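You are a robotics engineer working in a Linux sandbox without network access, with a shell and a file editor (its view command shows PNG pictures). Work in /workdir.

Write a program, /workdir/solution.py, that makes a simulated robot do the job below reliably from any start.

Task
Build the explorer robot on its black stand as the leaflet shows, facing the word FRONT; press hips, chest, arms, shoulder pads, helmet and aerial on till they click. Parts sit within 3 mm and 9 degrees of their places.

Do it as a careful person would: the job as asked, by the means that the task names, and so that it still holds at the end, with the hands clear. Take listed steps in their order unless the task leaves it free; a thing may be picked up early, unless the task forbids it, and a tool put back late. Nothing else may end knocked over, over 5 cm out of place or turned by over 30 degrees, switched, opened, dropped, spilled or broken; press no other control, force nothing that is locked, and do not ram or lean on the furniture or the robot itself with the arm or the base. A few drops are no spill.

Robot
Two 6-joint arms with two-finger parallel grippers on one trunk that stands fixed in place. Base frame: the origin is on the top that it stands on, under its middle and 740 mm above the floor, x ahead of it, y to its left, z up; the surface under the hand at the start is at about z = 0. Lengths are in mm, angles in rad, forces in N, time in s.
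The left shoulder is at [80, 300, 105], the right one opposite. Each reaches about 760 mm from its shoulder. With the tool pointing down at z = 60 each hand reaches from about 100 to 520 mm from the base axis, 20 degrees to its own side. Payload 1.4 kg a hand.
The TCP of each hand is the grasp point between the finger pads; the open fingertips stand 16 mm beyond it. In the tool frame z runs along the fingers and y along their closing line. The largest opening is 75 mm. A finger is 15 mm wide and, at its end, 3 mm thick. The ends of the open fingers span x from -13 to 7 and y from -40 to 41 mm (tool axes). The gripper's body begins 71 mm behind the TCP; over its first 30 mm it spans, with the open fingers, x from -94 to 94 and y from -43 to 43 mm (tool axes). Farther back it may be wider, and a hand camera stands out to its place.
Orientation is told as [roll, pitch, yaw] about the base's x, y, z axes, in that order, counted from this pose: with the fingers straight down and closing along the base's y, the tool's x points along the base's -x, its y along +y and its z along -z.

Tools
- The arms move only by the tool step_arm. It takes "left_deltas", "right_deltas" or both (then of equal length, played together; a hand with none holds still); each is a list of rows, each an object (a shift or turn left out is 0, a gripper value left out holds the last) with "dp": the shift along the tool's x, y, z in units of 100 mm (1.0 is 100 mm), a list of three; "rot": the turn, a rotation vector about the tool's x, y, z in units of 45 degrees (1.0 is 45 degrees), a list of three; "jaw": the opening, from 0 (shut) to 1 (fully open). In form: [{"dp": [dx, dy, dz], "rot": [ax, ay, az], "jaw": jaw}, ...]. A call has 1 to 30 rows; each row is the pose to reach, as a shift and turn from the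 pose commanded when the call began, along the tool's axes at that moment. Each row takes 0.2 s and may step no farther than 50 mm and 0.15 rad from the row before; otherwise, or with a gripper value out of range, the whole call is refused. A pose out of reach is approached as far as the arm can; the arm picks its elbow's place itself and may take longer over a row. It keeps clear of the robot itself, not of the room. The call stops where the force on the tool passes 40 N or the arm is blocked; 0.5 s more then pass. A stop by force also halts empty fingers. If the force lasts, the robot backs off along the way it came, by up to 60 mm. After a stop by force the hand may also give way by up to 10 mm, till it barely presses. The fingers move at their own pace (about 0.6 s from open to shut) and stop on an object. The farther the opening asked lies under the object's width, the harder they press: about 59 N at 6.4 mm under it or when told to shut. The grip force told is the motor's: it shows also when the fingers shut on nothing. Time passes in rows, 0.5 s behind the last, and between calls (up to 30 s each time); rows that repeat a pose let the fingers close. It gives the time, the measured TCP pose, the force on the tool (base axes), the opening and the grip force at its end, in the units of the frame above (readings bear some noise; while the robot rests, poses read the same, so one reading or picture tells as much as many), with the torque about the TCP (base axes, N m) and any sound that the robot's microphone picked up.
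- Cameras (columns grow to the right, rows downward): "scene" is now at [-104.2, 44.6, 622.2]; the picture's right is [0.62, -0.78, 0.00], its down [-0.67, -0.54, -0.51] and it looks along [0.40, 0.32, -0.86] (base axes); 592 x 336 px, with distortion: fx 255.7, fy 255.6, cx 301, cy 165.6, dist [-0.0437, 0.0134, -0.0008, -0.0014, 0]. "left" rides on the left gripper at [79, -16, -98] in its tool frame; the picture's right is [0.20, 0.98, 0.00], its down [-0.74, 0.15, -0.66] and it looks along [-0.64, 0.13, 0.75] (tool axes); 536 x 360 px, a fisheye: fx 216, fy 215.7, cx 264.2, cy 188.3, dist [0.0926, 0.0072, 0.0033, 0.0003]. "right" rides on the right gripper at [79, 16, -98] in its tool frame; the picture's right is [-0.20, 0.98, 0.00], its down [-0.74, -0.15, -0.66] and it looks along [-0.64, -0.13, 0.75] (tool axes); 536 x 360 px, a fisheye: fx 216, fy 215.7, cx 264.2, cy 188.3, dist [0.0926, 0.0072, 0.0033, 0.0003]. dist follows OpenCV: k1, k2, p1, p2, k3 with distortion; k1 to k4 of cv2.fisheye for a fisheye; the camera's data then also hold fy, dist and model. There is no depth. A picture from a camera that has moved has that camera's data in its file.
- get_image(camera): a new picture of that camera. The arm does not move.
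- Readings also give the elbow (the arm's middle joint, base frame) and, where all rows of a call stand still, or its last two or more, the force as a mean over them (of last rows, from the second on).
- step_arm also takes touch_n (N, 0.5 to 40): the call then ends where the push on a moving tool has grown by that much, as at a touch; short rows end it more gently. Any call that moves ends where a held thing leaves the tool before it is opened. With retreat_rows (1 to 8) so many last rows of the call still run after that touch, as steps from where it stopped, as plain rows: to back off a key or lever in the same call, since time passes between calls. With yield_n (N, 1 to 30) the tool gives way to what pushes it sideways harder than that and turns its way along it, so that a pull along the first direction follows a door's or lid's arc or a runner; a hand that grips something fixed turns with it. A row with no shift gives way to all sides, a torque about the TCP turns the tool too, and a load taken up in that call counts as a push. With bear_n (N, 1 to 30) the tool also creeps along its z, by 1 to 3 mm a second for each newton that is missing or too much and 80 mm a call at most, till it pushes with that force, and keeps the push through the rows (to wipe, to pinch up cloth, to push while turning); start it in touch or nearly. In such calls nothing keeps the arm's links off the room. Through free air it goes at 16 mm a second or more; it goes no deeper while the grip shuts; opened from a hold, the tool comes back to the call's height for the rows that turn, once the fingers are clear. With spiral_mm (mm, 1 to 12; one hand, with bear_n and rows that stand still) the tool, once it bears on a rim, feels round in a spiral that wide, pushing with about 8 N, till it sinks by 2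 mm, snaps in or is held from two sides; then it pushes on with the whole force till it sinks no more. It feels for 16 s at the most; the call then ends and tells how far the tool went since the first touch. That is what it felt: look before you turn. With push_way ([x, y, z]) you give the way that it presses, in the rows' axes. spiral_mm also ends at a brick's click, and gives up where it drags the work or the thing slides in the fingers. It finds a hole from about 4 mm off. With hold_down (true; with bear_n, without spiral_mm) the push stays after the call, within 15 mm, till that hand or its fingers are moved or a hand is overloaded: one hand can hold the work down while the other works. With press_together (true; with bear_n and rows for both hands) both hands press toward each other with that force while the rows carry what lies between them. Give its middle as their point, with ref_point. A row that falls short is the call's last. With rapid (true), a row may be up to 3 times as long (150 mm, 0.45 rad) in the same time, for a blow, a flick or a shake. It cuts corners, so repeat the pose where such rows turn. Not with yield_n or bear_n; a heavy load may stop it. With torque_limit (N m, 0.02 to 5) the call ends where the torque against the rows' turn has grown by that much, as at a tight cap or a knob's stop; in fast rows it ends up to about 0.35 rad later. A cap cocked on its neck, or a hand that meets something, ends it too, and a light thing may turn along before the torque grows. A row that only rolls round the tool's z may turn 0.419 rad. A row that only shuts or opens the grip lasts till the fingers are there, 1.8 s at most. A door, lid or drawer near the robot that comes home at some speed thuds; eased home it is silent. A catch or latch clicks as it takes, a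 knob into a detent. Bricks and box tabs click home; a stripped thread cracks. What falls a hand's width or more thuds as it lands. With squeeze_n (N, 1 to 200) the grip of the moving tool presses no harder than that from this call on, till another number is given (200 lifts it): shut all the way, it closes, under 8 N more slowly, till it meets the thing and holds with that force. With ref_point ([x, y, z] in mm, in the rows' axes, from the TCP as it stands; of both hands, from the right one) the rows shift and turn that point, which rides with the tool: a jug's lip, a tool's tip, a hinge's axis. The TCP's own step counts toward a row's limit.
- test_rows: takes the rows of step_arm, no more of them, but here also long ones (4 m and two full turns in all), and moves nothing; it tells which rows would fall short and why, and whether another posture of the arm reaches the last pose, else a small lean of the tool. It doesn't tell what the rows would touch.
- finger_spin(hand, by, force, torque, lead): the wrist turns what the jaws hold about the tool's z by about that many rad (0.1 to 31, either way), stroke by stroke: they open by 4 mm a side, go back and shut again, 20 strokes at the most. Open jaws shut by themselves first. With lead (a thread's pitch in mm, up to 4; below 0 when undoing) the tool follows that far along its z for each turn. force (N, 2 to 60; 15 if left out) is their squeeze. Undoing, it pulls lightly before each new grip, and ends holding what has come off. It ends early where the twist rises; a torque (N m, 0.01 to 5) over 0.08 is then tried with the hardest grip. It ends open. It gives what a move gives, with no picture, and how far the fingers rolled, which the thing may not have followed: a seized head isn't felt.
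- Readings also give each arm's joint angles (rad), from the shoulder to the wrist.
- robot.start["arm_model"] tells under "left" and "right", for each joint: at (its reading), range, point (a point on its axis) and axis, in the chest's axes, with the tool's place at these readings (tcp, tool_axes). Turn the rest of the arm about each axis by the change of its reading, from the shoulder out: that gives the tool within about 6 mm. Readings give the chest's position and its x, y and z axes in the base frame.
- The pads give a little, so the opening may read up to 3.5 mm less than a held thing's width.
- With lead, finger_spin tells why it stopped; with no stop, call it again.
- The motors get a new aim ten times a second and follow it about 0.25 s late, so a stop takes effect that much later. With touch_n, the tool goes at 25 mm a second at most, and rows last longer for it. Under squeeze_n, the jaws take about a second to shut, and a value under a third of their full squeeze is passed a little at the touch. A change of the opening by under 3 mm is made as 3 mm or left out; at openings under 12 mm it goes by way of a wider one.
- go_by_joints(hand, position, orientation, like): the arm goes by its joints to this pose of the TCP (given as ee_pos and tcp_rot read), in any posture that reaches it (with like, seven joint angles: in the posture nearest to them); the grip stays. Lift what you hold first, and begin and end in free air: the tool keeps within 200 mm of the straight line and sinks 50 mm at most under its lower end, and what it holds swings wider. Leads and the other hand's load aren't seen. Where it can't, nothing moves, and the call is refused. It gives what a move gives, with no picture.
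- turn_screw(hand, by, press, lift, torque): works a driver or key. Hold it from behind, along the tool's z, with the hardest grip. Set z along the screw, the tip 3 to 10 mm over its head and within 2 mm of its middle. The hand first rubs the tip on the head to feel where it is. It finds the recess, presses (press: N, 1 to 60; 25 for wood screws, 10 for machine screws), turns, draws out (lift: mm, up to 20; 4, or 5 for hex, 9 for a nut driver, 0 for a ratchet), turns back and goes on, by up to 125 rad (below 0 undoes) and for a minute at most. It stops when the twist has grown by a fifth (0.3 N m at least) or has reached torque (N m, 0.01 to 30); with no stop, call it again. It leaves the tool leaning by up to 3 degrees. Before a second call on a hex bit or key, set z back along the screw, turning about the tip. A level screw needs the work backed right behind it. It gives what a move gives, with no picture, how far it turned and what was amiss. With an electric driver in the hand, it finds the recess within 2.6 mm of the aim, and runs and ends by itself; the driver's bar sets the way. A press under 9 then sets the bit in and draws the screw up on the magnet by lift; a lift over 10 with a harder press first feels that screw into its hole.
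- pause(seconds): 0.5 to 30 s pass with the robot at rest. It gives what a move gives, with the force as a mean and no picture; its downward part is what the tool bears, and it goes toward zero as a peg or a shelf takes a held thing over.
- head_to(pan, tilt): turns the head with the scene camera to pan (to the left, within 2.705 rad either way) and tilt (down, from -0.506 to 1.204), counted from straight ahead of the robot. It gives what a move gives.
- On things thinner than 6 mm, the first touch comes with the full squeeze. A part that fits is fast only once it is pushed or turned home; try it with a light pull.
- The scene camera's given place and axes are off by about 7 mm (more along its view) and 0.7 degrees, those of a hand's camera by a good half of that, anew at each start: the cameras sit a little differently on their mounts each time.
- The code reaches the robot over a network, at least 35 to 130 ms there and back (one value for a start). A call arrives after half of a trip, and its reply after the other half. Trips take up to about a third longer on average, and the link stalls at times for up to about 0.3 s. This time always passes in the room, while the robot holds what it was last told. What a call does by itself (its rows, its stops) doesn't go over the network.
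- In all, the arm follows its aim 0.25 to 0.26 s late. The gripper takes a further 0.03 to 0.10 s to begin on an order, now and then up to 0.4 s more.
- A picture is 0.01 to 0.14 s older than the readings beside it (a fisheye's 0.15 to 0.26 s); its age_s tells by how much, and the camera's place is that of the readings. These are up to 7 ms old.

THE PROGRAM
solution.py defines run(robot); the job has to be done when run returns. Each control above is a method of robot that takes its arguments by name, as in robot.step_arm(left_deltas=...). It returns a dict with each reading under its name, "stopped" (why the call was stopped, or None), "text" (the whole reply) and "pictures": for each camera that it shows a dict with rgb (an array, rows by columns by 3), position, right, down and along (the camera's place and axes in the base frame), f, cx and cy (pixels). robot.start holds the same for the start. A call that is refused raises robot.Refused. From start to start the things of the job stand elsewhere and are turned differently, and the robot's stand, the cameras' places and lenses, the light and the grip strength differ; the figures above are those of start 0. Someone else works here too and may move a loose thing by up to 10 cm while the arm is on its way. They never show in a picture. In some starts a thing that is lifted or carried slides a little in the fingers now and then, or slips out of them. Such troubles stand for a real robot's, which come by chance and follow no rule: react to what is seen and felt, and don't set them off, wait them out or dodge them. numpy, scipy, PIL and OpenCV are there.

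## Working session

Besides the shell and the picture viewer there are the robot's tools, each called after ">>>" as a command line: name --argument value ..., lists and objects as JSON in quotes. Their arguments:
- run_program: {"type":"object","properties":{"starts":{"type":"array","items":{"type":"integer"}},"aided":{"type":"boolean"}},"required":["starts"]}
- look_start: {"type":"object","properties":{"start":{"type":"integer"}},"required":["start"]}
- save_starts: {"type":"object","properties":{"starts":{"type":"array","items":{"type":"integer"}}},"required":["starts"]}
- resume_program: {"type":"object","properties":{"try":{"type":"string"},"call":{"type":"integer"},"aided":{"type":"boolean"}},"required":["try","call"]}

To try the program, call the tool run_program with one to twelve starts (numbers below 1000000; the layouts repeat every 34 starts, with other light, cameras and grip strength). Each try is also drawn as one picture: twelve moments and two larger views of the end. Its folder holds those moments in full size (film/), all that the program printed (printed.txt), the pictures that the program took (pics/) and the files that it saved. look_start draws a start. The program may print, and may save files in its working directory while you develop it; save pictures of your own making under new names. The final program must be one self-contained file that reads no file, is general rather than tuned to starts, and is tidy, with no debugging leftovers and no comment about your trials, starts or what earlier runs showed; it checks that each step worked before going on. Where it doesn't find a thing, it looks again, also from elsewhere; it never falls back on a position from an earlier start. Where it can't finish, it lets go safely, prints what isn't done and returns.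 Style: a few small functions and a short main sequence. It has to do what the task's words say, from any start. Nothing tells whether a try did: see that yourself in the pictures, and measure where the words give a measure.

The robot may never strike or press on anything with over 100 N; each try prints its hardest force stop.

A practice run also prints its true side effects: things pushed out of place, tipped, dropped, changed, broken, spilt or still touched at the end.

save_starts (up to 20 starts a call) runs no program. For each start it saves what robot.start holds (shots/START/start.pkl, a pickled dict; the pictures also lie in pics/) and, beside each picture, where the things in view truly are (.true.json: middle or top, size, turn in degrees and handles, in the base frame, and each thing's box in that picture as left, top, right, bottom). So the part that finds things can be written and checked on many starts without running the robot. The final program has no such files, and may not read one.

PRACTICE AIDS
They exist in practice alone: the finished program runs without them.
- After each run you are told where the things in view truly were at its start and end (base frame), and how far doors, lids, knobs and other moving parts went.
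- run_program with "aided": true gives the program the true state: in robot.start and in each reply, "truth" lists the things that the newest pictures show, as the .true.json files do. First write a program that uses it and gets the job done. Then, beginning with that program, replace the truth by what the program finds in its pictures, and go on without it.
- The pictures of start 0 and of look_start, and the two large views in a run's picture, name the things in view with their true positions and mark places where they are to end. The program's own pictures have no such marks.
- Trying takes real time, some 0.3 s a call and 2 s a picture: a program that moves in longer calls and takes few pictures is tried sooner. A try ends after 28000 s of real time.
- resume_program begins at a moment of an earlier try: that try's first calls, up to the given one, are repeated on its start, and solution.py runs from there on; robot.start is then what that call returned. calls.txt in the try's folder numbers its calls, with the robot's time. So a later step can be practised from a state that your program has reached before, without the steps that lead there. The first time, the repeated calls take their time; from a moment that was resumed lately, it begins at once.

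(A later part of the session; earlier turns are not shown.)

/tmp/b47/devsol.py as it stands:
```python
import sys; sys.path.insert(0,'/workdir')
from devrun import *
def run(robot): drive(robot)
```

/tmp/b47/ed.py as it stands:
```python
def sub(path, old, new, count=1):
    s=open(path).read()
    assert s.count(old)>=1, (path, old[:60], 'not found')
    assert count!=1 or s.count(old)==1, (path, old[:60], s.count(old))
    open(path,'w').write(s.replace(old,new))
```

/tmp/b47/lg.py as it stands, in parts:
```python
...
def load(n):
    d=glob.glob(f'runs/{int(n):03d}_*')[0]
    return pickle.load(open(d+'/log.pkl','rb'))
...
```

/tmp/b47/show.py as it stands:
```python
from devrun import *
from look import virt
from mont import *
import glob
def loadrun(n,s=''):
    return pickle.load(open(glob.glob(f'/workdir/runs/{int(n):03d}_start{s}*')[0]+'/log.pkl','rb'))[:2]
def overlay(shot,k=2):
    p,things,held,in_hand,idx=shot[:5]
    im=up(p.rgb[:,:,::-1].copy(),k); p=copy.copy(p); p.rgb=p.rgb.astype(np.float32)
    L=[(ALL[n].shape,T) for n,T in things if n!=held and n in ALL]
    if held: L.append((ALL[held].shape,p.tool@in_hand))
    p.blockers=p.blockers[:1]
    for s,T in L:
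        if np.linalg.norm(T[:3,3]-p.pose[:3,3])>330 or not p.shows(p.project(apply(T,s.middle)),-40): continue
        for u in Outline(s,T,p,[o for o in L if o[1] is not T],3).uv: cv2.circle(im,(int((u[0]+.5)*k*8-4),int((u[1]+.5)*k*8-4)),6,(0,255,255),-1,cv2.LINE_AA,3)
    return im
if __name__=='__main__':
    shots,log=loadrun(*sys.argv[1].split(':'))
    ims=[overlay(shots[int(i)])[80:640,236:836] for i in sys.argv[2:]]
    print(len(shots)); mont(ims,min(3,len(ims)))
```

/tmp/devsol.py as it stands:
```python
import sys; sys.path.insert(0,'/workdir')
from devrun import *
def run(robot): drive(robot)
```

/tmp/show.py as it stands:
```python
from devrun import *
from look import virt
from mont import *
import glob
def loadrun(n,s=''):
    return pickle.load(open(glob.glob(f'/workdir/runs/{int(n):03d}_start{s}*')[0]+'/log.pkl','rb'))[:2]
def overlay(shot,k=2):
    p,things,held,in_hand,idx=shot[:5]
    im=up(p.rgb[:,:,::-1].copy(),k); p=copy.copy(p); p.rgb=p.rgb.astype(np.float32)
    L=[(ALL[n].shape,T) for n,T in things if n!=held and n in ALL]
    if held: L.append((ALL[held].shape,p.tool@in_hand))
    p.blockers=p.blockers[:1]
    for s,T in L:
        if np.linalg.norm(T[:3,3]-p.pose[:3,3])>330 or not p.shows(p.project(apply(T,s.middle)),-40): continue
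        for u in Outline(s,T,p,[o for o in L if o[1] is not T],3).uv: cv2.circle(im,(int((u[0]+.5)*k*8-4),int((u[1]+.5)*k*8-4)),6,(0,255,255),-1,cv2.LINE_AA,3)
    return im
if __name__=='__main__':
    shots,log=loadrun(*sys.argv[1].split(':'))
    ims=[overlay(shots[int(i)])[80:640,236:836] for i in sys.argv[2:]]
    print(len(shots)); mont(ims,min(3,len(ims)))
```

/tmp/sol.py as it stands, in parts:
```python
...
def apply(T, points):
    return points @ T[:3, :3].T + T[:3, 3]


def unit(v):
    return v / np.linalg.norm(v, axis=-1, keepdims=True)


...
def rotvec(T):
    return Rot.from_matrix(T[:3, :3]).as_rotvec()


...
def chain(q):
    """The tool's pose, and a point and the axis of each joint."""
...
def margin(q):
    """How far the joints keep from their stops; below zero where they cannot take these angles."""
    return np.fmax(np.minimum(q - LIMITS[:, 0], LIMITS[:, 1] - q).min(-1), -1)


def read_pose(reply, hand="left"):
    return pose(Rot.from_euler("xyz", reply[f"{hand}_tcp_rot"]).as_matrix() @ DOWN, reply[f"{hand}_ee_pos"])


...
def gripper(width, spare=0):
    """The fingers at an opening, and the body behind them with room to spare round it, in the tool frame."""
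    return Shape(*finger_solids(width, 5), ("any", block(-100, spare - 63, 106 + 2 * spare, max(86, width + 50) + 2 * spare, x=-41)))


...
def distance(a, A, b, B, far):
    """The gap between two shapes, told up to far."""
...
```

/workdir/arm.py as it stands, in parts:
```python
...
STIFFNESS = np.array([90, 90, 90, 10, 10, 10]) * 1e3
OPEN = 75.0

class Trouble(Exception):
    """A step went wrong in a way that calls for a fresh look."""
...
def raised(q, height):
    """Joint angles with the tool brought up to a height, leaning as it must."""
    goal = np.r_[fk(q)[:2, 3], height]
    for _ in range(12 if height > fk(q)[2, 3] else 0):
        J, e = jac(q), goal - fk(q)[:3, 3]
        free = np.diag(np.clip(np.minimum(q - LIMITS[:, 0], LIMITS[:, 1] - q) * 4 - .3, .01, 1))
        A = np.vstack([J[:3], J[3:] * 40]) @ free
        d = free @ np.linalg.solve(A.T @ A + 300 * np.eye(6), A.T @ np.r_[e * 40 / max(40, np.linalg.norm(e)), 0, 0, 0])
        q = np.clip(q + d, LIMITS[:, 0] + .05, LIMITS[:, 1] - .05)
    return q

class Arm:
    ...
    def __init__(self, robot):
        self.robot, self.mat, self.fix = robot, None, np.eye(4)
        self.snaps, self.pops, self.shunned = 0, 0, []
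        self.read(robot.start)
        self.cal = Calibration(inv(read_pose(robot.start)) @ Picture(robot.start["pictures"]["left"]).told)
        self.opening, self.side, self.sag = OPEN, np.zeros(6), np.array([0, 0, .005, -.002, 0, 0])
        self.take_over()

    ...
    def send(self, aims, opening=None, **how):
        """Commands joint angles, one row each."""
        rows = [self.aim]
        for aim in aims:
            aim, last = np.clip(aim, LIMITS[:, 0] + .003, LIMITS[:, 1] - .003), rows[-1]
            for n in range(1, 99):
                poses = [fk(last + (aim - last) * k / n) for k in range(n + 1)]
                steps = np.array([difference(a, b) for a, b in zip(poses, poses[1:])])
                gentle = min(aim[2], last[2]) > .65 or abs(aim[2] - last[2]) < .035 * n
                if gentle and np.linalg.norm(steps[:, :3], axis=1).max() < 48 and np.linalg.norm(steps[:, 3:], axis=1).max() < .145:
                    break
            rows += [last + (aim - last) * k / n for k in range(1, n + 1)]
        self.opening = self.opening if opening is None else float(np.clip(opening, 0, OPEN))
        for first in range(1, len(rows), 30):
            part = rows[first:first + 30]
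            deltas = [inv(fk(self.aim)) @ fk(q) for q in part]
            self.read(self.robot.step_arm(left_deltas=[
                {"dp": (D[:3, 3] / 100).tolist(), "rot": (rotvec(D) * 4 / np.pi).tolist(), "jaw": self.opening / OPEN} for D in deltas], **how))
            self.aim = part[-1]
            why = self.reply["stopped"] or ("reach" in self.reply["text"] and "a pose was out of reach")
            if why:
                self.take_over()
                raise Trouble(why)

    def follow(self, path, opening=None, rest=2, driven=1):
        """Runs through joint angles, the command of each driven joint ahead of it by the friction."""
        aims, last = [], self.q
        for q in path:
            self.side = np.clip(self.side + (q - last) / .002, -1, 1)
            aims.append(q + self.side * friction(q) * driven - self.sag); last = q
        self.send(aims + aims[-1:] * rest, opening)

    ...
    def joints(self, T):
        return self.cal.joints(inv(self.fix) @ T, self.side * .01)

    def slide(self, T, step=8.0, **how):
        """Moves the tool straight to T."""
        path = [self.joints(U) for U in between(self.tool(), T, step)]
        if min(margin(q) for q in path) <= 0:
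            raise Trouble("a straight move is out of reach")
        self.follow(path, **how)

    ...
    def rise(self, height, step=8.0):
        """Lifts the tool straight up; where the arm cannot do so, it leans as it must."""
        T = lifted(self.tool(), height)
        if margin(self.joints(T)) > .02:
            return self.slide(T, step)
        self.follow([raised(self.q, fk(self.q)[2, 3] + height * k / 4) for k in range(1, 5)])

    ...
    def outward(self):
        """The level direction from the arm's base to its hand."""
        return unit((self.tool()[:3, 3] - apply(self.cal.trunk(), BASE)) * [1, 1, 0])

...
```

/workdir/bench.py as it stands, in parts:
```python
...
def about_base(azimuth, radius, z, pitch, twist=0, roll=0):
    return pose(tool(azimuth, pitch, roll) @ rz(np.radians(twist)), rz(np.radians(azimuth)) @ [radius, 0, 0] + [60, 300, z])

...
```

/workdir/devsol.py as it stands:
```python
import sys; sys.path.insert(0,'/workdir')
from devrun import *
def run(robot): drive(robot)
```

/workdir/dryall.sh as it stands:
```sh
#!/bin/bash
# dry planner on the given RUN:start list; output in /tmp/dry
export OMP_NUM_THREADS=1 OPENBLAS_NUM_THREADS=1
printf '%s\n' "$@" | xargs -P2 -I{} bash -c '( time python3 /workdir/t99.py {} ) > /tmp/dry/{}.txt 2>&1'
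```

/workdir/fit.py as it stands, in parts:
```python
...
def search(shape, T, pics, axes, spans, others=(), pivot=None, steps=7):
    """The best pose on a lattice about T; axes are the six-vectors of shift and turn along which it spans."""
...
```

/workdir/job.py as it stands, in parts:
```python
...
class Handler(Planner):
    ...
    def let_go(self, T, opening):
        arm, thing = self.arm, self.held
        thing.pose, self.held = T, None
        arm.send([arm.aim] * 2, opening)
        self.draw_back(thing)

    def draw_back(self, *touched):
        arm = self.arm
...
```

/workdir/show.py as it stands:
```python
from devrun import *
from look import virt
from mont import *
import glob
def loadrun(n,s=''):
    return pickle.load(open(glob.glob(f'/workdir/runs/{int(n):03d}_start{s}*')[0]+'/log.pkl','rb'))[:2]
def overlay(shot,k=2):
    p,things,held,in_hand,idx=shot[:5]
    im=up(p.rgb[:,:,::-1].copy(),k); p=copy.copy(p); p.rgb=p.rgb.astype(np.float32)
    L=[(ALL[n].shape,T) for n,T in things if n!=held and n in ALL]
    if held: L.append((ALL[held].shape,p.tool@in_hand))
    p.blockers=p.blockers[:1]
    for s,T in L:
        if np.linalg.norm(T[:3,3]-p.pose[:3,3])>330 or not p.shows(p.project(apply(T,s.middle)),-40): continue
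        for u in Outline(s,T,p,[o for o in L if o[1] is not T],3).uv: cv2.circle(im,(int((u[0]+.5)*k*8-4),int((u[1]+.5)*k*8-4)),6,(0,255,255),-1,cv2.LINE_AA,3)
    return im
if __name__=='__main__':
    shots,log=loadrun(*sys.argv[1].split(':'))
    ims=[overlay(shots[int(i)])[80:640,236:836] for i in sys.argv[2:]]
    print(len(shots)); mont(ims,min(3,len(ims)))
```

View /workdir/runs/060_start60/film.png

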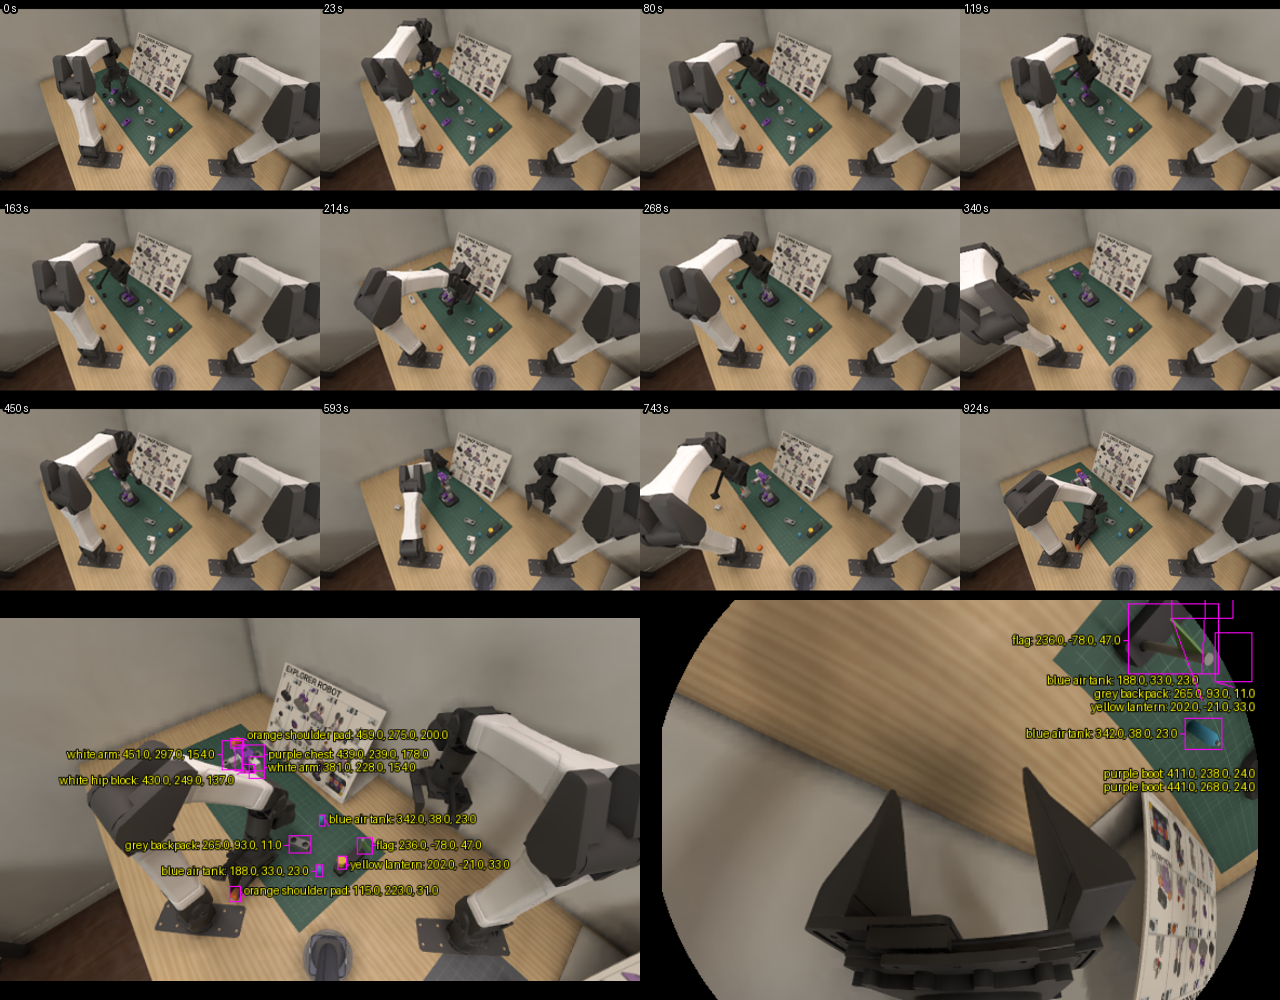

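```bash
cd /workdir; export OMP_NUM_THREADS=1; cat t106.py; cat st.py | head -30; python3 t106.py 60:56 helmet 6 14 2>&1 | cut -c1-200
cat > solution.py <<'EOF'
import sys; sys.path.insert(0,'/workdir')
from devrun import *
def run(robot):
    rng=np.random.default_rng(0); T0=read_pose(robot.start); out=[]
    for k in range(260):
        az,z,lean,tw,roll=rng.uniform((-50,5,-45,-80,-15),(50,200,50,80,15))
        if k%2: z,tw=z/2.5,tw/2
        poses=[about_base(az,r,z,lean,tw,roll) for r in np.linspace(300,60,29)]
        poses=[T for T in poses if margin(ik(T))>.03]
        if len(poses)<5: continue
        rows=[{"dp":(D[:3,3]/100).tolist(),"rot":(rotvec(D)*4/np.pi).tolist(),"jaw":1 if k%4<2 else .25} for D in [inv(T0)@T for T in poses]]
        try: r=robot.test_rows(left_deltas=rows)
        except robot.Refused as e: print('refused',e); continue
        out.append((poses,rows[0]['jaw'],r['text']))
    pickle.dump(out,open('body.pkl','wb')); print(len(out)); print(out[0][2][:600]); print(' '*1500)
EOF
```

```text
"""why a far part cannot be pinched: t106.py RUN:start kind step"""
from st import *
run,start=map(int,sys.argv[1].split(':')); job=state(run,start,0); kind=ALL[sys.argv[2]]; step=int(sys.argv[3])
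t=job.all(kind)[0]; job=job.imagined(step,t); arm=job.arm
if len(sys.argv)>5:
    L=job.all(LEAFLET)[0]; L.pose=moved(L.pose,np.r_[0,0,0,0,0,-float(sys.argv[5])/297],apply(L.pose,np.array([87,0,0.])))
t0=time.time(); found=sorted([o for o in job.pinches(t) if o[0]<99],key=lambda o:o[0]); print(sys.argv[1],'az %d r %d'%job.bearing(t.middle),len(found),'pinches %.1f s'%(time.time()-t0))
names=[x.kind.name for x in job.things]+['hand','body']; n=0
alone=job.imagined(step,t,True)
for cost,T,w in found:
    q=arm.joints(T)
    if clearance(arm,q,w+20,alone.obstacles(),far=2.1,floor=0)<2: continue
    gaps=[(n,float(round(clearance(arm,q,w+20,[o],far=12,floor=30),1))) for o,n in zip(job.obstacles(),names)]
    print('%.1f'%cost,'w %.0f'%w,'q',q.round(2),'tip',apply(inv(t.pose)@T,FINGERTIP).round(0),'tilt %.2f'%T[2,1],'floor %.1f'%clearance(arm,q,w+20,[],far=20),[g for g in gaps if g[1]<10],way_out(arm,T,w+20,alone.obstacles(),2) is not None)
    n+=1
    if n>=int(sys.argv[4]): break
from show import *
def state(run,start,step):
    u=Un(open(f'/workdir/runs/{run:03d}_start{start}/state{step}.pkl','rb')); u.robot=None; job=CUR['job']=u.load(); job.arm.shunned=[]; job.other_hand=getattr(job,'other_hand',pose(p=(299,-241,150))); return job
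def listing(job):
    for t in job.things:
        if t not in job.built: print('  ',t.kind.name,t.pose[:3,3].round(0),'up',t.pose[2,:3].round(1),'yaw %d'%np.degrees(np.arctan2(t.pose[1,0],t.pose[0,0])),'az/r %d %d'%job.bearing(t.middle))
lean=lambda T:round(np.degrees(np.arctan2(-T[2,0],-T[2,2])))
def tellplan(p,T=None): print(p and ('cost %.1f w %d'%(p.cost,p.width),p.goal is not None and p.goal[:3,3].round(),p.first[:3,3].round()))
def final(run,start,step,k=-1):
    job=state(run,start,step); shots,log=loadrun(run,start)
    job.things=list(job.built)
    for n,T in shots[k][1]:
        if not any(t.kind.name==n and np.linalg.norm(t.pose[:3,3]-T[:3,3])<8 for t in job.built): job.things.append(Thing(ALL[n],T))
    return job,shots,log
def live(job,shot):
    p=copy.copy(shot[0]); p.rgb=p.rgb.astype(np.float32); tint(p,job.arm.mat_colour); p.blockers=p.blockers[:1]; return p
60:56 az 5 r 714 96 pinches 2.6 s
14.3 w 31 q [-0.15  1.18  0.73  0.15  1.57  0.74] tip [-8.  2. 24.] tilt -0.59 floor 3.6 [('helmet', 6.2), ('chest', 8.1)] True
14.8 w 27 q [-0.05  1.26  0.51  0.36  1.58 -0.69] tip [ 8.  3. 26.] tilt 0.53 floor 8.5 [('helmet', 4.7), ('chest', 4.3)] True
14.9 w 35 q [-0.12  1.27  0.49  0.37  1.58  0.39] tip [-1. -3. 17.] tilt -0.32 floor 3.1 [('helmet', 6.5)] True
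15.1 w 26 q [-0.05  1.2   0.64  0.24  1.56 -0.67] tip [ 9.  3. 26.] tilt 0.52 floor 3.9 [('helmet', 4.4), ('chest', 5.3)] True
15.1 w 29 q [-0.04  1.2   0.66  0.26  1.58 -0.81] tip [ 9.  1. 25.] tilt 0.61 floor 5.1 [('aerial', 8.5), ('helmet', 4.8), ('chest', -1.4)] True
15.3 w 29 q [-0.03  1.23  0.6   0.28  1.64 -0.78] tip [ 8.  3. 24.] tilt 0.62 floor 4.2 [('helmet', 4.9), ('chest', -4.2)] True
15.4 w 28 q [-0.06  1.12  0.87  0.04  1.97  0.83] tip [-8. -1. 27.] tilt -0.54 floor 8.5 [('helmet', 4.0), ('chest', -15.1)] True
15.4 w 29 q [-0.07  1.18  0.69  0.24  1.47 -0.84] tip [ 9.  1. 25.] tilt 0.59 floor 5.9 [('helmet', 4.9), ('chest', 3.4)] True
15.5 w 29 q [-0.12  1.24  0.53  0.36  1.6   0.41] tip [-1. -6. 23.] tilt -0.33 floor 9.6 [('helmet', 5.7)] True
15.8 w 30 q [-0.08  1.19  0.66  0.28  1.44 -0.82] tip [ 8. -0. 24.] tilt 0.56 floor 4.8 [('helmet', 4.7), ('chest', 5.2)] True
15.9 w 31 q [-0.14  1.16  0.75  0.17  1.52  0.44] tip [-1. -6. 20.] tilt -0.40 floor 5.0 [('aerial', 8.3), ('helmet', 6.2)] True
16.0 w 26 q [-0.15  1.2   0.65  0.23  1.55  0.6 ] tip [-8.  1. 28.] tilt -0.51 floor 11.7 [('helmet', 4.9)] True
16.0 w 28 q [-0.05  1.26  0.49  0.41  1.53 -0.86] tip [ 9.  1. 25.] tilt 0.60 floor 6.2 [('aerial', 7.8), ('helmet', 4.1), ('chest', 2.5)] True
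16.1 w 32 q [-0.03  1.14  0.84  0.1   2.09  0.99] tip [-8. -3. 24.] tilt -0.59 floor 3.8 [('helmet', 5.8), ('chest', -17.1)] True
```

>>> run_program --starts '[0]' --aided true

```text
start 0: the program ran to its end; ended at 14 s after 238 calls; force stops 0; side effects: none; picture: runs/061_start0/film.png
truly, at the start (base frame, mm): purple boot middle [432.0, 398.0, 8.0], turned -150.0 degrees; white shin middle [371.0, 360.0, 22.0], turned -132.0 degrees; grey thigh middle [486.0, 357.0, 18.0], turned 178.0 degrees; purple boot middle [256.0, 282.0, 8.0], turned -158.0 degrees; white shin middle [322.0, 179.0, 22.0], turned -136.0 degrees; grey thigh middle [411.0, 103.0, 18.0], turned -113.0 degrees; black waist middle [532.0, 445.0, 8.0], turned -150.0 degrees; blue air tank middle [335.0, 97.0, 23.0], turned -137.0 degrees; blue air tank middle [266.0, 46.0, 23.0], turned -163.0 degrees; grey backpack middle [200.0, 112.0, 11.0], turned -136.0 degrees; flag middle [236.0, -78.0, 47.0], turned -135.0 degrees; yellow lantern middle [202.0, -21.0, 33.0], turned -135.0 degrees; white hip block middle [426.0, 515.0, 25.0], turned -114.0 degrees; purple chest middle [637.0, 381.0, 29.0], turned -147.0 degrees; white arm middle [512.0, 569.0, 38.0], turned -129.0 degrees; white arm middle [96.0, 132.0, 38.0], turned -163.0 degrees
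truly, at the end (base frame, mm): purple boot middle [432.0, 398.0, 8.0], turned -150.0 degrees; white shin middle [371.0, 360.0, 22.0], turned -132.0 degrees; grey thigh middle [486.0, 357.0, 18.0], turned 178.0 degrees; purple boot middle [256.0, 282.0, 8.0], turned -158.0 degrees; white shin middle [322.0, 179.0, 22.0], turned -136.0 degrees; grey thigh middle [411.0, 103.0, 18.0], turned -113.0 degrees; black waist middle [532.0, 445.0, 8.0], turned -150.0 degrees; blue air tank middle [335.0, 97.0, 23.0], turned -137.0 degrees; blue air tank middle [266.0, 46.0, 23.0], turned -163.0 degrees; grey backpack middle [200.0, 112.0, 11.0], turned -136.0 degrees; flag middle [236.0, -78.0, 47.0], turned -135.0 degrees; yellow lantern middle [202.0, -21.0, 33.0], turned -135.0 degrees; white hip block middle [426.0, 515.0, 25.0], turned -114.0 degrees; purple chest middle [637.0, 381.0, 29.0], turned -147.0 degrees; white arm middle [512.0, 569.0, 38.0], turned -129.0 degrees; white arm middle [96.0, 132.0, 38.0], turned -163.0 degrees
238
left hand would fall short: row 3, 4, 5, 6, 7 (row 3: the arm would meet the robot's body; short by 5.0 mm and 0.0 rad; no clear posture reaches the last pose from here)
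```

```bash
cd /workdir; cp devsol.py solution.py; export OMP_NUM_THREADS=1; cat > t114.py <<'EOF'
from st import *
import re
out=pickle.load(open('runs/061_start0/body.pkl','rb')); D=[]
for poses,jaw,text in out:
    m=re.search(r'\(row (\d+): ([^;]*);',text)
    if not m: D+=[(T,jaw,0) for T in poses]; continue
    k=int(m.group(1))-1
    if 'body' not in m.group(2): print(text[:150]); continue
    D+=[(T,jaw,0) for T in poses[:k]]
    if k: D.append((poses[k],jaw,1))
    D+=[(T,jaw,2) for T in poses[k+(k>0):k+3]] if k else []
pickle.dump(D,open('body2.pkl','wb'))
print(len(D),sum(d[2]==1 for d in D))
def feats(T,jaw):
    q=ik(T); _,P,A=chain(q); w=round(75*jaw)
    pts={'cam':apply(T,WRIST.points[:8]),'brk':apply(T,WRIST.points[8:16]),'mot':apply(T,WRIST.points[16:]),'fin':apply(T,gripper(w).points[:-8]),'box':apply(T,gripper(w).points[-8:])}
    u=unit(P[2]-P[1]); o={}
    for n,p in pts.items():
        s=np.clip((p-P[1])@u,0,264); o[n]=round(np.linalg.norm(p-P[1]-s[:,None]*u,axis=1).min())
    own=min(distance(s,T,BODY,np.eye(4),60) for s in (gripper(w),WRIST))
    return q,o,own,apply(T,LENS[:3,3])
for T,jaw,f in [d for d in D if d[2]==1][:70]:
    q,o,own,c=feats(T,jaw); print(q.round(1),'z %d lean %d'%(T[2,3],lean(T)),jaw,list(o.values()),'body %d'%own,'cam r %d z %d'%(np.hypot(*(c-BASE)[:2]),c[2]))
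EOF
python3 t114.py
```

```text
4905 217
[-0.3  0.1  2.3  1.5  1.8  1.3] z 57 lean -2 1 [148, 138, 117, 46, 64] body -15 cam r 176 z 121
[-0.5 -0.5  2.5  0.8  1.9  0.2] z 49 lean 24 1 [37, 64, 139, 136, 131] body -16 cam r 84 z 101
[-0.9 -1.2  3.   0.7  1.5  1.1] z 5 lean 17 0.25 [119, 69, 46, 106, 70] body -32 cam r 140 z 72
[ 0.4 -0.6  2.4  1.2  1.5  0.1] z 69 lean 6 0.25 [34, 44, 106, 74, 76] body -16 cam r 44 z 160
[ 1.  -0.4  2.5  0.7  1.7 -0.3] z 29 lean 16 1 [35, 58, 141, 132, 118] body -19 cam r 82 z 97
[ 0.4 -0.9  2.7  0.5  1.8 -0.1] z 79 lean 47 1 [46, 47, 118, 141, 123] body -9 cam r 87 z 85
[-0.2 -0.   2.3  1.5  1.5 -0.5] z 80 lean -27 0.25 [50, 59, 119, 56, 75] body -4 cam r 82 z 203
[ 0.5 -1.   2.8  0.7  1.6 -0.5] z 39 lean 36 0.25 [44, 31, 87, 96, 64] body -34 cam r 66 z 66
[-0.4 -0.8  2.5  1.2  1.5  0.2] z 67 lean 9 1 [38, 36, 84, 49, 57] body -24 cam r 44 z 153
[-0.6 -0.7  2.7  0.9  1.8  0.6] z 19 lean 17 1 [61, 61, 75, 61, 43] body -15 cam r 84 z 89
[-1.4 -1.   2.8  1.   1.   0.5] z 51 lean 10 0.25 [77, 63, 52, 63, 28] body -31 cam r 95 z 126
[ 0.3 -0.5  2.6  0.6  1.2  0.1] z 37 lean 26 0.25 [46, 54, 131, 138, 121] body -12 cam r 87 z 93
[ 0.1  0.1  2.3  1.3  1.5 -0.3] z 43 lean -35 1 [24, 46, 117, 74, 92] body 0 cam r 71 z 169
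[-0.7 -0.8  2.9  0.4  1.1 -0.1] z 17 lean 43 1 [59, 47, 75, 129, 105] body -26 cam r 64 z 38
[ 0.4 -1.2  2.9  0.6  1.8 -0.4] z 50 lean 44 0.25 [53, 37, 72, 101, 67] body -32 cam r 68 z 57
[-0.2 -0.7  2.4  1.4  1.5 -0.6] z 101 lean 6 1 [53, 57, 108, 43, 57] body -19 cam r 53 z 191
[-0.5 -1.3  2.8  0.9  1.7  0.5] z 57 lean 41 1 [54, 54, 53, 58, 37] body -29 cam r 72 z 82
[-0.4 -0.6  2.9  0.1  2.  -0.3] z 13 lean 41 0.25 [88, 76, 82, 161, 131] body 3 cam r 97 z 26
[ 0.3 -1.1  2.7  1.   1.6 -0.9] z 50 lean 19 1 [75, 46, 54, 45, 14] body -41 cam r 94 z 103
[-0.2 -1.3  2.9  0.8  1.6  0.6] z 36 lean 40 1 [73, 57, 63, 80, 47] body -31 cam r 89 z 64
[-0.5 -1.1  2.9  0.9  1.6  1.1] z 10 lean 13 0.25 [108, 68, 46, 75, 42] body -35 cam r 131 z 89
[-0.1  0.1  2.3  1.5  1.4 -0.5] z 74 lean -32 0.25 [40, 49, 109, 47, 68] body -16 cam r 77 z 193
[ 0.2 -0.9  2.6  0.6  1.4 -0.2] z 88 lean 47 1 [44, 48, 129, 138, 119] body -10 cam r 88 z 96
[ 0.2 -0.2  2.4  1.4  1.6  0.3] z 71 lean -24 1 [52, 56, 100, 42, 65] body -18 cam r 68 z 190
[-0.2 -0.7  2.4  0.9  1.4 -0.2] z 113 lean 32 0.25 [40, 68, 147, 127, 126] body -21 cam r 60 z 153
[ 0.3 -0.7  2.5  1.   1.5 -0.5] z 65 lean 14 0.25 [42, 46, 107, 76, 71] body -29 cam r 59 z 139
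[-0.9 -1.   2.5  1.3  1.1  0.3] z 120 lean 19 1 [73, 74, 96, 42, 41] body -26 cam r 78 z 185
[-0.5 -0.9  2.9  0.6  1.9  0.3] z 5 lean 34 1 [57, 40, 76, 103, 78] body -24 cam r 57 z 40
[ 0.8  0.   2.3  1.5  1.5 -0.4] z 76 lean -33 0.25 [33, 45, 110, 46, 70] body -16 cam r 70 z 199
[-0.4 -0.   2.3  1.5  1.4 -0.6] z 75 lean -25 0.25 [41, 49, 106, 46, 64] body -16 cam r 70 z 192
[ 0.7 -0.5  2.4  1.3  1.7 -0.8] z 88 lean -8 1 [93, 90, 103, 45, 47] body -21 cam r 94 z 195
[ 0.5 -0.8  2.8  0.5  1.7 -0.4] z 23 lean 33 1 [48, 35, 90, 121, 92] body -24 cam r 73 z 55
[-0.2 -0.8  2.8  0.5  2.  -0.3] z 54 lean 38 0.25 [47, 38, 100, 130, 101] body -18 cam r 83 z 70
[-0.4  0.   2.4  1.3  1.6 -0.3] z 53 lean -31 1 [25, 42, 111, 59, 75] body -8 cam r 64 z 178
[ 0.7 -0.7  2.8  0.4  1.7 -0. ] z 32 lean 41 1 [60, 54, 103, 152, 134] body -6 cam r 90 z 52
[ 0.6 -0.7  2.3  1.4  1.8  1.2] z 107 lean 15 0.25 [127, 125, 109, 65, 66] body -4 cam r 127 z 181
[ 0.2 -0.7  2.8  0.5  1.7 -0.4] z 2 lean 22 0.25 [47, 34, 90, 116, 85] body -26 cam r 68 z 55
[ 0.  -0.9  2.7  1.   1.5  0.6] z 41 lean 14 1 [71, 70, 69, 43, 31] body -28 cam r 89 z 118
[-0.1  0.   2.3  1.5  1.6  0.1] z 77 lean -38 1 [25, 43, 104, 56, 92] body -10 cam r 63 z 200
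[ 0.5 -0.4  2.4  1.2  1.7 -0.3] z 70 lean -4 0.25 [34, 53, 126, 89, 86] body -4 cam r 56 z 171
[-0.8  0.2  2.3  1.3  1.8  1.2] z 29 lean -6 1 [150, 148, 133, 75, 77] body 5 cam r 178 z 102
[-0.3  0.1  2.3  1.3  1.5 -0.3] z 40 lean -28 1 [29, 52, 126, 86, 99] body -6 cam r 73 z 164
[-0.4 -0.6  2.4  1.4  1.4 -0.8] z 94 lean 11 0.25 [66, 68, 104, 55, 58] body -12 cam r 69 z 176
[ 0.2 -0.7  2.8  0.6  2.   0.3] z 17 lean 33 0.25 [49, 40, 101, 114, 88] body -17 cam r 70 z 52
[-0.1 -1.3  2.8  0.9  1.8  0.7] z 53 lean 40 1 [62, 61, 53, 57, 31] body -31 cam r 83 z 80
[ 0.6 -1.2  2.8  0.7  1.9 -0.5] z 68 lean 40 0.25 [52, 39, 86, 95, 62] body -31 cam r 76 z 80
[ 0.3  0.1  2.3  1.4  1.6 -0.1] z 70 lean -38 0.25 [30, 49, 117, 57, 82] body -8 cam r 71 z 196
[-1.1 -1.   2.6  1.1  1.2  0.2] z 67 lean 21 1 [50, 45, 68, 44, 39] body -26 cam r 65 z 132
[-0.1  0.2  2.3  1.3  1.4 -0.1] z 44 lean -36 1 [29, 54, 122, 84, 104] body 1 cam r 79 z 170
[-0.4 -0.3  2.4  1.2  1.8 -0.3] z 67 lean -13 0.25 [28, 45, 115, 74, 73] body 1 cam r 49 z 177
[-0.5 -0.5  2.6  0.6  1.3 -0.3] z 24 lean 29 1 [44, 48, 129, 137, 118] body -17 cam r 81 z 73
[ 0.1 -0.3  2.5  0.9  1.5  0.1] z 19 lean 0 0.25 [34, 50, 123, 107, 106] body -29 cam r 68 z 118
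[ 0.2 -0.8  2.9  0.4  2.   0. ] z 11 lean 42 0.25 [66, 50, 70, 131, 103] body -26 cam r 64 z 26
[-0.4 -0.9  2.7  0.7  1.6 -0.6] z 43 lean 28 1 [46, 41, 98, 88, 63] body -23 cam r 76 z 85
[ 0.6 -0.7  2.5  0.9  1.6  0.2] z 81 lean 27 0.25 [38, 52, 123, 107, 106] body -33 cam r 62 z 134
[ 0.7 -0.2  2.4  1.3  1.7  0.5] z 58 lean -13 0.25 [61, 62, 99, 54, 61] body -7 cam r 78 z 161
[-0.5 -1.2  2.6  1.   1.4  0.9] z 99 lean 24 1 [111, 104, 82, 47, 39] body -28 cam r 121 z 156
[ 0.2 -0.4  2.6  0.6  1.4  0.1] z 15 lean 18 1 [46, 60, 139, 143, 133] body -13 cam r 88 z 86
[-1.3 -0.4  2.5  1.1  1.4  0.8] z 43 lean -9 0.25 [116, 113, 93, 71, 63] body 6 cam r 133 z 154
[-0.8 -0.7  2.5  1.2  1.6  0.3] z 63 lean 8 0.25 [42, 41, 86, 52, 53] body -26 cam r 49 z 150
[ 1.3 -0.9  2.3  1.4  1.8  0. ] z 144 lean 20 1 [31, 55, 123, 61, 90] body -7 cam r 27 z 203
[ 1.  -0.4  2.6  0.9  1.9  0.4] z 21 lean 12 1 [45, 45, 108, 94, 90] body -18 cam r 70 z 95
[-0.8 -0.5  2.5  0.9  1.4 -0.6] z 34 lean 15 0.25 [42, 43, 109, 88, 79] body -21 cam r 70 z 109
[ 0.1 -0.8  2.7  0.5  1.3  0. ] z 57 lean 39 0.25 [42, 46, 120, 137, 120] body -13 cam r 85 z 87
[-1.1 -0.5  2.3  1.5  1.4  0.2] z 119 lean -8 1 [57, 65, 114, 41, 72] body -12 cam r 51 z 228
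[ 0.8  0.1  2.2  1.3  1.4 -0.7] z 47 lean -16 1 [73, 80, 140, 87, 91] body 14 cam r 110 z 158
[ 0.3 -0.2  2.3  1.4  1.6 -0.5] z 81 lean -21 0.25 [48, 55, 114, 56, 69] body -4 cam r 67 z 202
[-0.4 -0.   2.4  1.   1.5 -0.1] z 8 lean -11 0.25 [36, 67, 142, 123, 128] body -18 cam r 79 z 120
[ 0.7 -1.4  2.9  0.9  1.7  0.9] z 42 lean 37 1 [89, 54, 45, 68, 32] body -31 cam r 110 z 78
[-0.4 -0.2  2.4  1.   1.7 -0.3] z 32 lean -3 1 [38, 62, 141, 113, 112] body -21 cam r 78 z 132
```

```bash
cd /workdir; export OMP_NUM_THREADS=1; cat > t115.py <<'EOF'
from st import *
D=pickle.load(open('body2.pkl','rb'))
def feats(T,jaw):
    q=ik(T); _,P,A=chain(q); w=round(75*jaw); u=unit(P[2]-P[1])
    balls=P[1]+np.outer(np.linspace(0,200,9),u)
    ua=min(s.gap(T,balls).min() for s in (gripper(w),WRIST))
    own=min(distance(s,T,BODY,np.eye(4),60) for s in (gripper(w),WRIST))
    return q,ua,own
for q in ([0.67,0.10,2.34,1.23,1.43,0.22],[0.67,0.15,2.38,1.13,1.43,0.22],[.78,-.59,2.43,1.28,1.51,-.94],[-.97,-.64,2.65,.65,1.0,-.84]): print(feats(fk(np.array(q)),.25), fk(np.array(q))[:3,3])
F=[(T,jaw,f,*feats(T,jaw)) for T,jaw,f in D if f]
for T,jaw,f,q,ua,own in F:
    if own>-3 and f==1: print(f,q.round(2),T[:3,3].round(),lean(T),jaw,'ua %d own %d'%(ua,own))
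EOF
python3 t115.py
```

```text
(array([0.67, 0.1 , 2.34, 1.23, 1.43, 0.22]), np.float64(49.421295296857025), np.float64(6.248515166763827)) [112.988 216.126  36.023]
(array([0.67, 0.15, 2.38, 1.13, 1.43, 0.22]), np.float64(48.446068211201975), np.float64(6.435209066464704)) [113.593 215.647  15.088]
(array([ 0.78, -0.59,  2.43,  1.28,  1.51, -0.94]), np.float64(40.812766413263574), np.float64(-9.87413682332113)) [152.156 244.514  74.441]
(array([-0.97, -0.64,  2.65,  0.65,  1.  , -0.84]), np.float64(61.88089391185676), np.float64(13.657440404115619)) [219.239 422.234  48.022]
1 [ 0.13  0.13  2.34  1.31  1.49 -0.25] [136. 287.  44.] -35 1 ua 22 own 0
1 [-0.43 -0.63  2.91  0.11  2.   -0.27] [216. 460.  14.] 41 0.25 ua 64 own 3
1 [-0.76  0.2   2.25  1.35  1.79  1.17] [143. 374.  30.] -6 1 ua 60 own 5
1 [-0.08  0.16  2.31  1.3   1.44 -0.06] [145. 288.  44.] -36 1 ua 23 own 1
1 [-0.44 -0.3   2.38  1.24  1.77 -0.26] [134. 383.  68.] -13 0.25 ua 20 own 1
1 [-1.28 -0.44  2.53  1.08  1.39  0.82] [152. 390.  44.] -9 0.25 ua 56 own 6
1 [ 0.81  0.07  2.24  1.31  1.38 -0.69] [140. 211.  47.] -16 1 ua 55 own 14
1 [0.5  0.13 2.27 1.38 1.55 0.05] [133. 254.  60.] -37 0.25 ua 26 own 2
1 [ 0.47 -0.79  2.31  1.31  1.8   0.07] [170. 283. 125.] 19 0.25 ua 24 own 7
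1 [-0.68 -0.37  2.4   1.26  1.48  0.09] [144. 343.  66.] -9 0.25 ua 28 own 1
1 [ 0.5  -0.16  2.31  1.33  1.58 -0.16] [146. 262.  69.] -19 0.25 ua 25 own 8
1 [ 0.63  0.09  2.28  1.3   1.37 -0.52] [136. 231.  44.] -23 1 ua 34 own 0
1 [-0.7   0.1   2.3   1.32  1.58  0.43] [142. 347.  48.] -30 1 ua 62 own 2
1 [-0.77  0.41  2.29  1.21  1.58  0.22] [127. 354.   8.] -43 0.25 ua 46 own 3
1 [0.96 0.03 2.26 1.29 1.67 0.02] [136. 218.  54.] -25 0.25 ua 31 own 0
1 [ 0.59 -0.08  2.29  1.39  1.59 -0.03] [134. 257.  75.] -26 1 ua 23 own 6
1 [-0.5   0.04  2.27  1.4   1.54 -0.06] [137. 338.  69.] -32 1 ua 26 own 5
1 [-0.62 -0.7   2.88  0.25  1.36 -0.44] [243. 412.   9.] 42 1 ua 58 own 0
1 [ 0.1  -0.27  2.31  1.31  1.49 -0.02] [160. 278.  75.] -12 1 ua 23 own 14
1 [-0.59 -0.01  2.38  1.27  1.52  0.05] [129. 334.  45.] -29 1 ua 20 own -2
1 [-0.56 -0.66  2.47  1.18  1.56  1.03] [185. 331.  72.] 4 0.25 ua 59 own -1
1 [-0.85 -0.04  2.42  1.13  1.53  0.41] [144. 359.  25.] -20 1 ua 62 own 8
1 [ 0.57 -0.59  2.75  0.33  1.51  0.19] [238. 166.  22.] 37 0.25 ua 54 own 9
1 [ 1.1   0.27  2.17  1.36  1.66 -0.32] [139. 210.  49.] -37 0.25 ua 40 own 23
1 [ 1.1  -0.17  2.29  1.3   1.74  0.06] [132. 215.  71.] -15 1 ua 26 own 6
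1 [ 0.28 -0.02  2.29  1.38  1.46 -0.12] [137. 263.  69.] -29 0.25 ua 23 own 0
1 [ 1.16 -0.15  2.28  1.32  1.73 -0.18] [134. 216.  75.] -19 0.25 ua 31 own 15
1 [-0.08 -0.15  2.51  1.16  1.34 -1.29] [154. 311.  10.] 7 0.25 ua 61 own 4
```

```bash
cd /workdir; python3 - <<'EOF'
from ed import sub
sub('arm.py','''    """Joint angles with the tool brought up to a height, leaning as it must."""
    goal = np.r_[fk(q)[:2, 3], height]
    for _ in range(12 if height > fk(q)[2, 3] else 0):
''','''    """Joint angles with the tool brought up to a height, leaning as it must; near the arm's base it also moves outward."""
    out, gain = (fk(q)[:3, 3] - BASE) * [1, 1, 0], height - fk(q)[2, 3]
    goal = fk(q)[:3, 3] + gain * Z + unit(out) * np.clip(CRAMPED - np.linalg.norm(out), 0, gain)
    for _ in range(12 if gain > 0 else 0):
''')
sub('arm.py','OPEN = 75.0\n','OPEN = 75.0\nCRAMPED = 150  # nearer than this to its base, the arm may refuse to rise straight\n')
sub('arm.py','''        if margin(self.joints(T)) > .02:
            return self.slide(T, step)''','''        if margin(self.joints(T)) > .02 and np.hypot(*(fk(self.q)[:3, 3] - BASE)[:2]) > CRAMPED:
            return self.slide(T, step)''')
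sub('arm.py','''            why = self.reply["stopped"] or ("reach" in self.reply["text"] and "a pose was out of reach")
''','''            self.balked = "would meet" in self.reply["text"]
            why = self.reply["stopped"] or ("reach" in self.reply["text"] and "a pose was out of reach")
''')
sub('arm.py','''        self.snaps, self.pops, self.shunned = 0, 0, []
''','''        self.snaps, self.pops, self.shunned, self.balked = 0, 0, [], False
''')
sub('job.py','''        arm, thing = self.arm, self.held
        if thing in self.built:
''','''        arm, thing = self.arm, self.held
        if arm.balked:
            home = ik(about_base(*SURVEY[0])) - arm.q
            arm.follow([arm.q + home * min(1, 90 / (np.abs(home) @ SWEEP))])
        if thing in self.built:
''')
EOF
cat > t116.py <<'EOF'
from st import *
for q in ([0.67,0.10,2.34,1.23,1.43,0.22],[.78,-.59,2.43,1.28,1.51,-.94],[-.97,-.64,2.65,.65,1.0,-.84],[1.48,.51,1.42,.61,1.53,0],[.88,.81,.83,.68,1.53,.04],[-.43,-.63,2.91,.11,2,-.27]):
    q=np.array(q); home=ik(about_base(*SURVEY[0]))-q; e=q+home*min(1,90/(np.abs(home)@SWEEP)); r=lambda q:np.hypot(*(fk(q)[:3,3]-BASE)[:2])
    print(fk(q)[:3,3].round(),(fk(e)-fk(q))[:3,3].round(),'dr %d'%(r(e)-r(q)),'| raised',(fk(raised(q,fk(q)[2,3]+25))-fk(q))[:3,3].round(),(fk(raised(q,130))-fk(q))[:3,3].round())
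EOF
python3 t116.py; ./dryall.sh 51:0 40:5 52:9 51:10 40:11 52:12 52:13 52:14 53:15 53:16 53:17 53:18 57:19 56:54 54:21 56:22 56:23 56:24 57:25 57:26 57:27 57:28 57:29 57:31 57:33; cd /tmp/dry; for f in 51:0 40:5 52:9 51:10 40:11 52:12 52:13 52:14 53:15 53:16 53:17 53:18 57:19 56:54 54:21 56:22 56:23 56:24 57:25 57:26 57:27 57:28 57:29 57:30 57:31 57:32 57:33; do echo "$f: $(grep -E 'drag|FAIL|nudge|Error' $f.txt | sed 's/ tilt.*//; s/drag //; s/ cost//; s/  */ /g; s/\[.*//' | tr '\n' ';')"; done
```

```text
[113. 216.  36.] [31. -7.  7.] dr 24 | raised [ 13. -21.  25.] [ 27. -43.  94.]
[152. 245.  74.] [11. -2. 11.] dr 10 | raised [ 21. -13.  25.] [ 36. -22.  56.]
[219. 422.  48.] [ 6. -1.  9.] dr 4 | raised [ 0.  0. 25.] [-0.  0. 82.]
[  98. -198.   83.] [54. 20.  8.] dr -12 | raised [ 0. -0. 25.] [-0.  0. 47.]
[ 439. -172.  134.] [20. 40.  5.] dr -17 | raised [ 0.  0. 25.] [0. 0. 0.]
[217. 460.  14.] [13. -3. 11.] dr 7 | raised [-0.  0. 25.] [  0.   0. 116.]
Still running in the background as job /tmp/bash_jobs.1000/d81d0b48a826 (pid 16945).
```

```bash
tail -28 /tmp/bash_jobs.1000/d81d0b48a826/stdout; cd /workdir; grep -h -A3 "pinch " runs/060*/printed.txt | grep -E "pinch|carried" | sed 's/  */ /g' | cut -c1-130
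```

```text
[217. 460.  14.] [13. -3. 11.] dr 7 | raised [-0.  0. 25.] [  0.   0. 116.]
51:0:  6 helmet r 725 15.0; 6 aerial r 701 7.8;
40:5:  9 helmet r 690 7.0; 9 aerial r 708 1.8;
52:9:  6 helmet r 744 17.9; 6 aerial r 707 4.3;
51:10:  9 helmet r 648 0.8; 9 aerial r 735 3.9;
40:11:  9 aerial r 742 4.9;
52:12:  6 aerial r 696 11.7; 9 helmet r 698 12.8;
52:13:  9 aerial r 727 6.6; FAIL 12 Trouble('the shoulder pad cannot be brought to its place');
52:14:  9 aerial r 732 4.1; 9 aerial r 676 1.8;
53:15:  6 helmet r 588 2.0; 9 aerial r 741 4.4;
53:16:  6 helmet r 673 0.8; 9 aerial r 719 3.6; 9 aerial r 663 2.5;
53:17:  6 aerial r 670 3.3; 7 waist r 526 11.6;
53:18:  6 helmet r 677 6.6; 9 aerial r 716 4.4;
57:19:  6 aerial r 662 1.7;
56:54: 
54:21:  3 shin r 452 2.4; 6 aerial r 683 12.0;
56:22:  5 thigh r 544 0.9; 6 chest r 651 8.6; 6 helmet r 715 14.6;
56:23:  6 nudge ; 8 aerial r 748 9.7; 8 aerial r 625 1.4; 9 helmet r 688 5.4;
56:24:  6 helmet r 639 2.7; 6 aerial r 764 12.4; 6 aerial r 639 2.1;
57:25:  6 helmet r 693 9.6; 6 chest r 648 7.7; 6 aerial r 766 13.1; 6 aerial r 711 3.2;
57:26:  6 nudge ; 9 aerial r 716 5.5;
57:27:  9 aerial r 741 4.5;
57:28:  6 helmet r 713 14.0;
57:29:  6 helmet r 642 5.6; 6 aerial r 691 4.5;
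57:30:  6 aerial r 700 3.6; 6 aerial r 617 1.8;
57:31:  6 aerial r 712 3.4; 9 helmet r 675 11.8;
57:32:  6 nudge ; 8 aerial r 760 9.9; 8 aerial r 691 2.9; 9 helmet r 691 6.1;
57:33:  6 aerial r 678 5.0;
 pinch helmet 14.99 tilt -0.49 tip z 27.27 27.606968 24.3 by 126.0 miss [ 1.67 -0.36 2.91]
 carried 0.0 17.0 [128.07 19.53 15.72]
 pinch chest 7.01 tilt -0.63 tip z 28.79 42.704315 44.8 by 112.0 miss [-0.02 -0.42 -0.18]
 carried 44.5 15.1 [0.97 5.28 0.58]
 pinch helmet 18.43 tilt 0.72 tip z 26.52 14.205292 0.0 by 126.0 miss [3.2 1.01 3.47]
 pinch helmet 18.03 tilt 0.67 tip z 25.42 18.0047 0.0 by 126.0 miss [1.76 1.82 1.19]
 pinch helmet 19.37 tilt -0.84 tip z 24.3 15.603241 0.0 by 126.0 miss [0.67 0.72 1.62]
 pinch helmet 0.34 tilt -0.01 tip z 10.7 38.187546 48.3 by 126.0 miss [-0.62 0.25 1.41]
 carried 47.9 15.6 [0.91 1.9 2.59]
 pinch aerial 14.16 tilt 0.82 tip z 21.05 5.9938965 0.0 by 126.0 miss [ 3.81 1.37 -1.52]
 pinch aerial 16.7 tilt 0.93 tip z 22.87 5.5374603 3.1 by 112.0 miss [ 0.69 1.72 -2.41]
 carried 2.8 13.8 [-1.02 -1.24 0.18]
 pinch aerial 0.42 tilt -0.01 tip z 11.95 46.99942 47.2 by 70.0 miss [-1.32 -6.29 -0.38]
 carried 46.9 13.4 [-0.34 1.29 0.81]
 pinch helmet 5.06 tilt 0.11 tip z 14.4 37.900543 38.8 by 126.0 miss [4.21 0.29 1.35]
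 carried 38.1 13.2 [-0.73 -1.06 -0.59]
 pinch helmet 6.45 tilt -0.0 tip z 14.65 33.583412 32.8 by 126.0 miss [ 0.54 -1.85 1.64]
 carried 32.4 14.1 [-1.07 -0.02 1.82]
 pinch aerial 11.28 tilt 0.83 tip z 20.29 5.371155 3.5 by 126.0 miss [-0.97 1.24 1.77]
 carried 3.1 15.1 [-0.04 -0.72 -0.63]
 pinch aerial 1.26 tilt -0.3 tip z 13.77 4.915863 3.5 by 84.0 miss [1.46 1.5 0.16]
 carried 3.5 15.7 [0.98 0.24 1.28]
 pinch helmet 6.95 tilt -0.17 tip z 13.84 38.469063 39.1 by 126.0 miss [-1.1 0.32 -1.67]
 carried 38.9 15.2 [-2.65 1.51 -0.85]
 pinch chest 7.07 tilt -0.47 tip z 22.78 44.175873 45.2 by 112.0 miss [ 0.11 -1.72 1.73]
 carried 43.8 10.3 [1.08 4.79 2.33]
 pinch aerial 12.98 tilt 0.86 tip z 21.5 5.5057983 0.0 by 84.0 miss [-0.54 -0.85 -3.49]
 pinch aerial 9.39 tilt -0.8 tip z 21.24 4.8234406 3.5 by 56.0 miss [-0.03 -2.36 0.46]
 carried 3.2 16.5 [-1.11 2.13 -1.9 ]
 pinch aerial 2.25 tilt 0.71 tip z 18.52 4.3732605 3.5 by 126.0 miss [ 0.37 -0.33 2.29]
 carried 3.2 19.3 [-0.04 -1.4 1.85]
 pinch aerial 5.71 tilt -0.71 tip z 18.31 5.224678 4.6 by 126.0 miss [ 1.55 -1.39 -8.44]
 carried 4.0 15.1 [-0.37 -1.95 -0.82]
 pinch aerial 9.36 tilt -0.84 tip z 20.92 4.9718018 3.4 by 126.0 miss [ 2.02 1.65 -3.43]
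 carried 0.0 38.5 [42.4 -0.39 25.54]
 pinch aerial 0.95 tilt 0.04 tip z 26.18 4.487732 3.6 by 56.0 miss [ 0.79 -0.7 -0.67]
 carried 3.6 14.3 [-1.54 0.17 -0.2 ]
 pinch helmet 4.95 tilt -0.15 tip z 10.74 33.71938 33.1 by 98.0 miss [ 0.82 -0.52 0.66]
 carried 33.1 13.1 [-1.33 1.69 -1.12]
```

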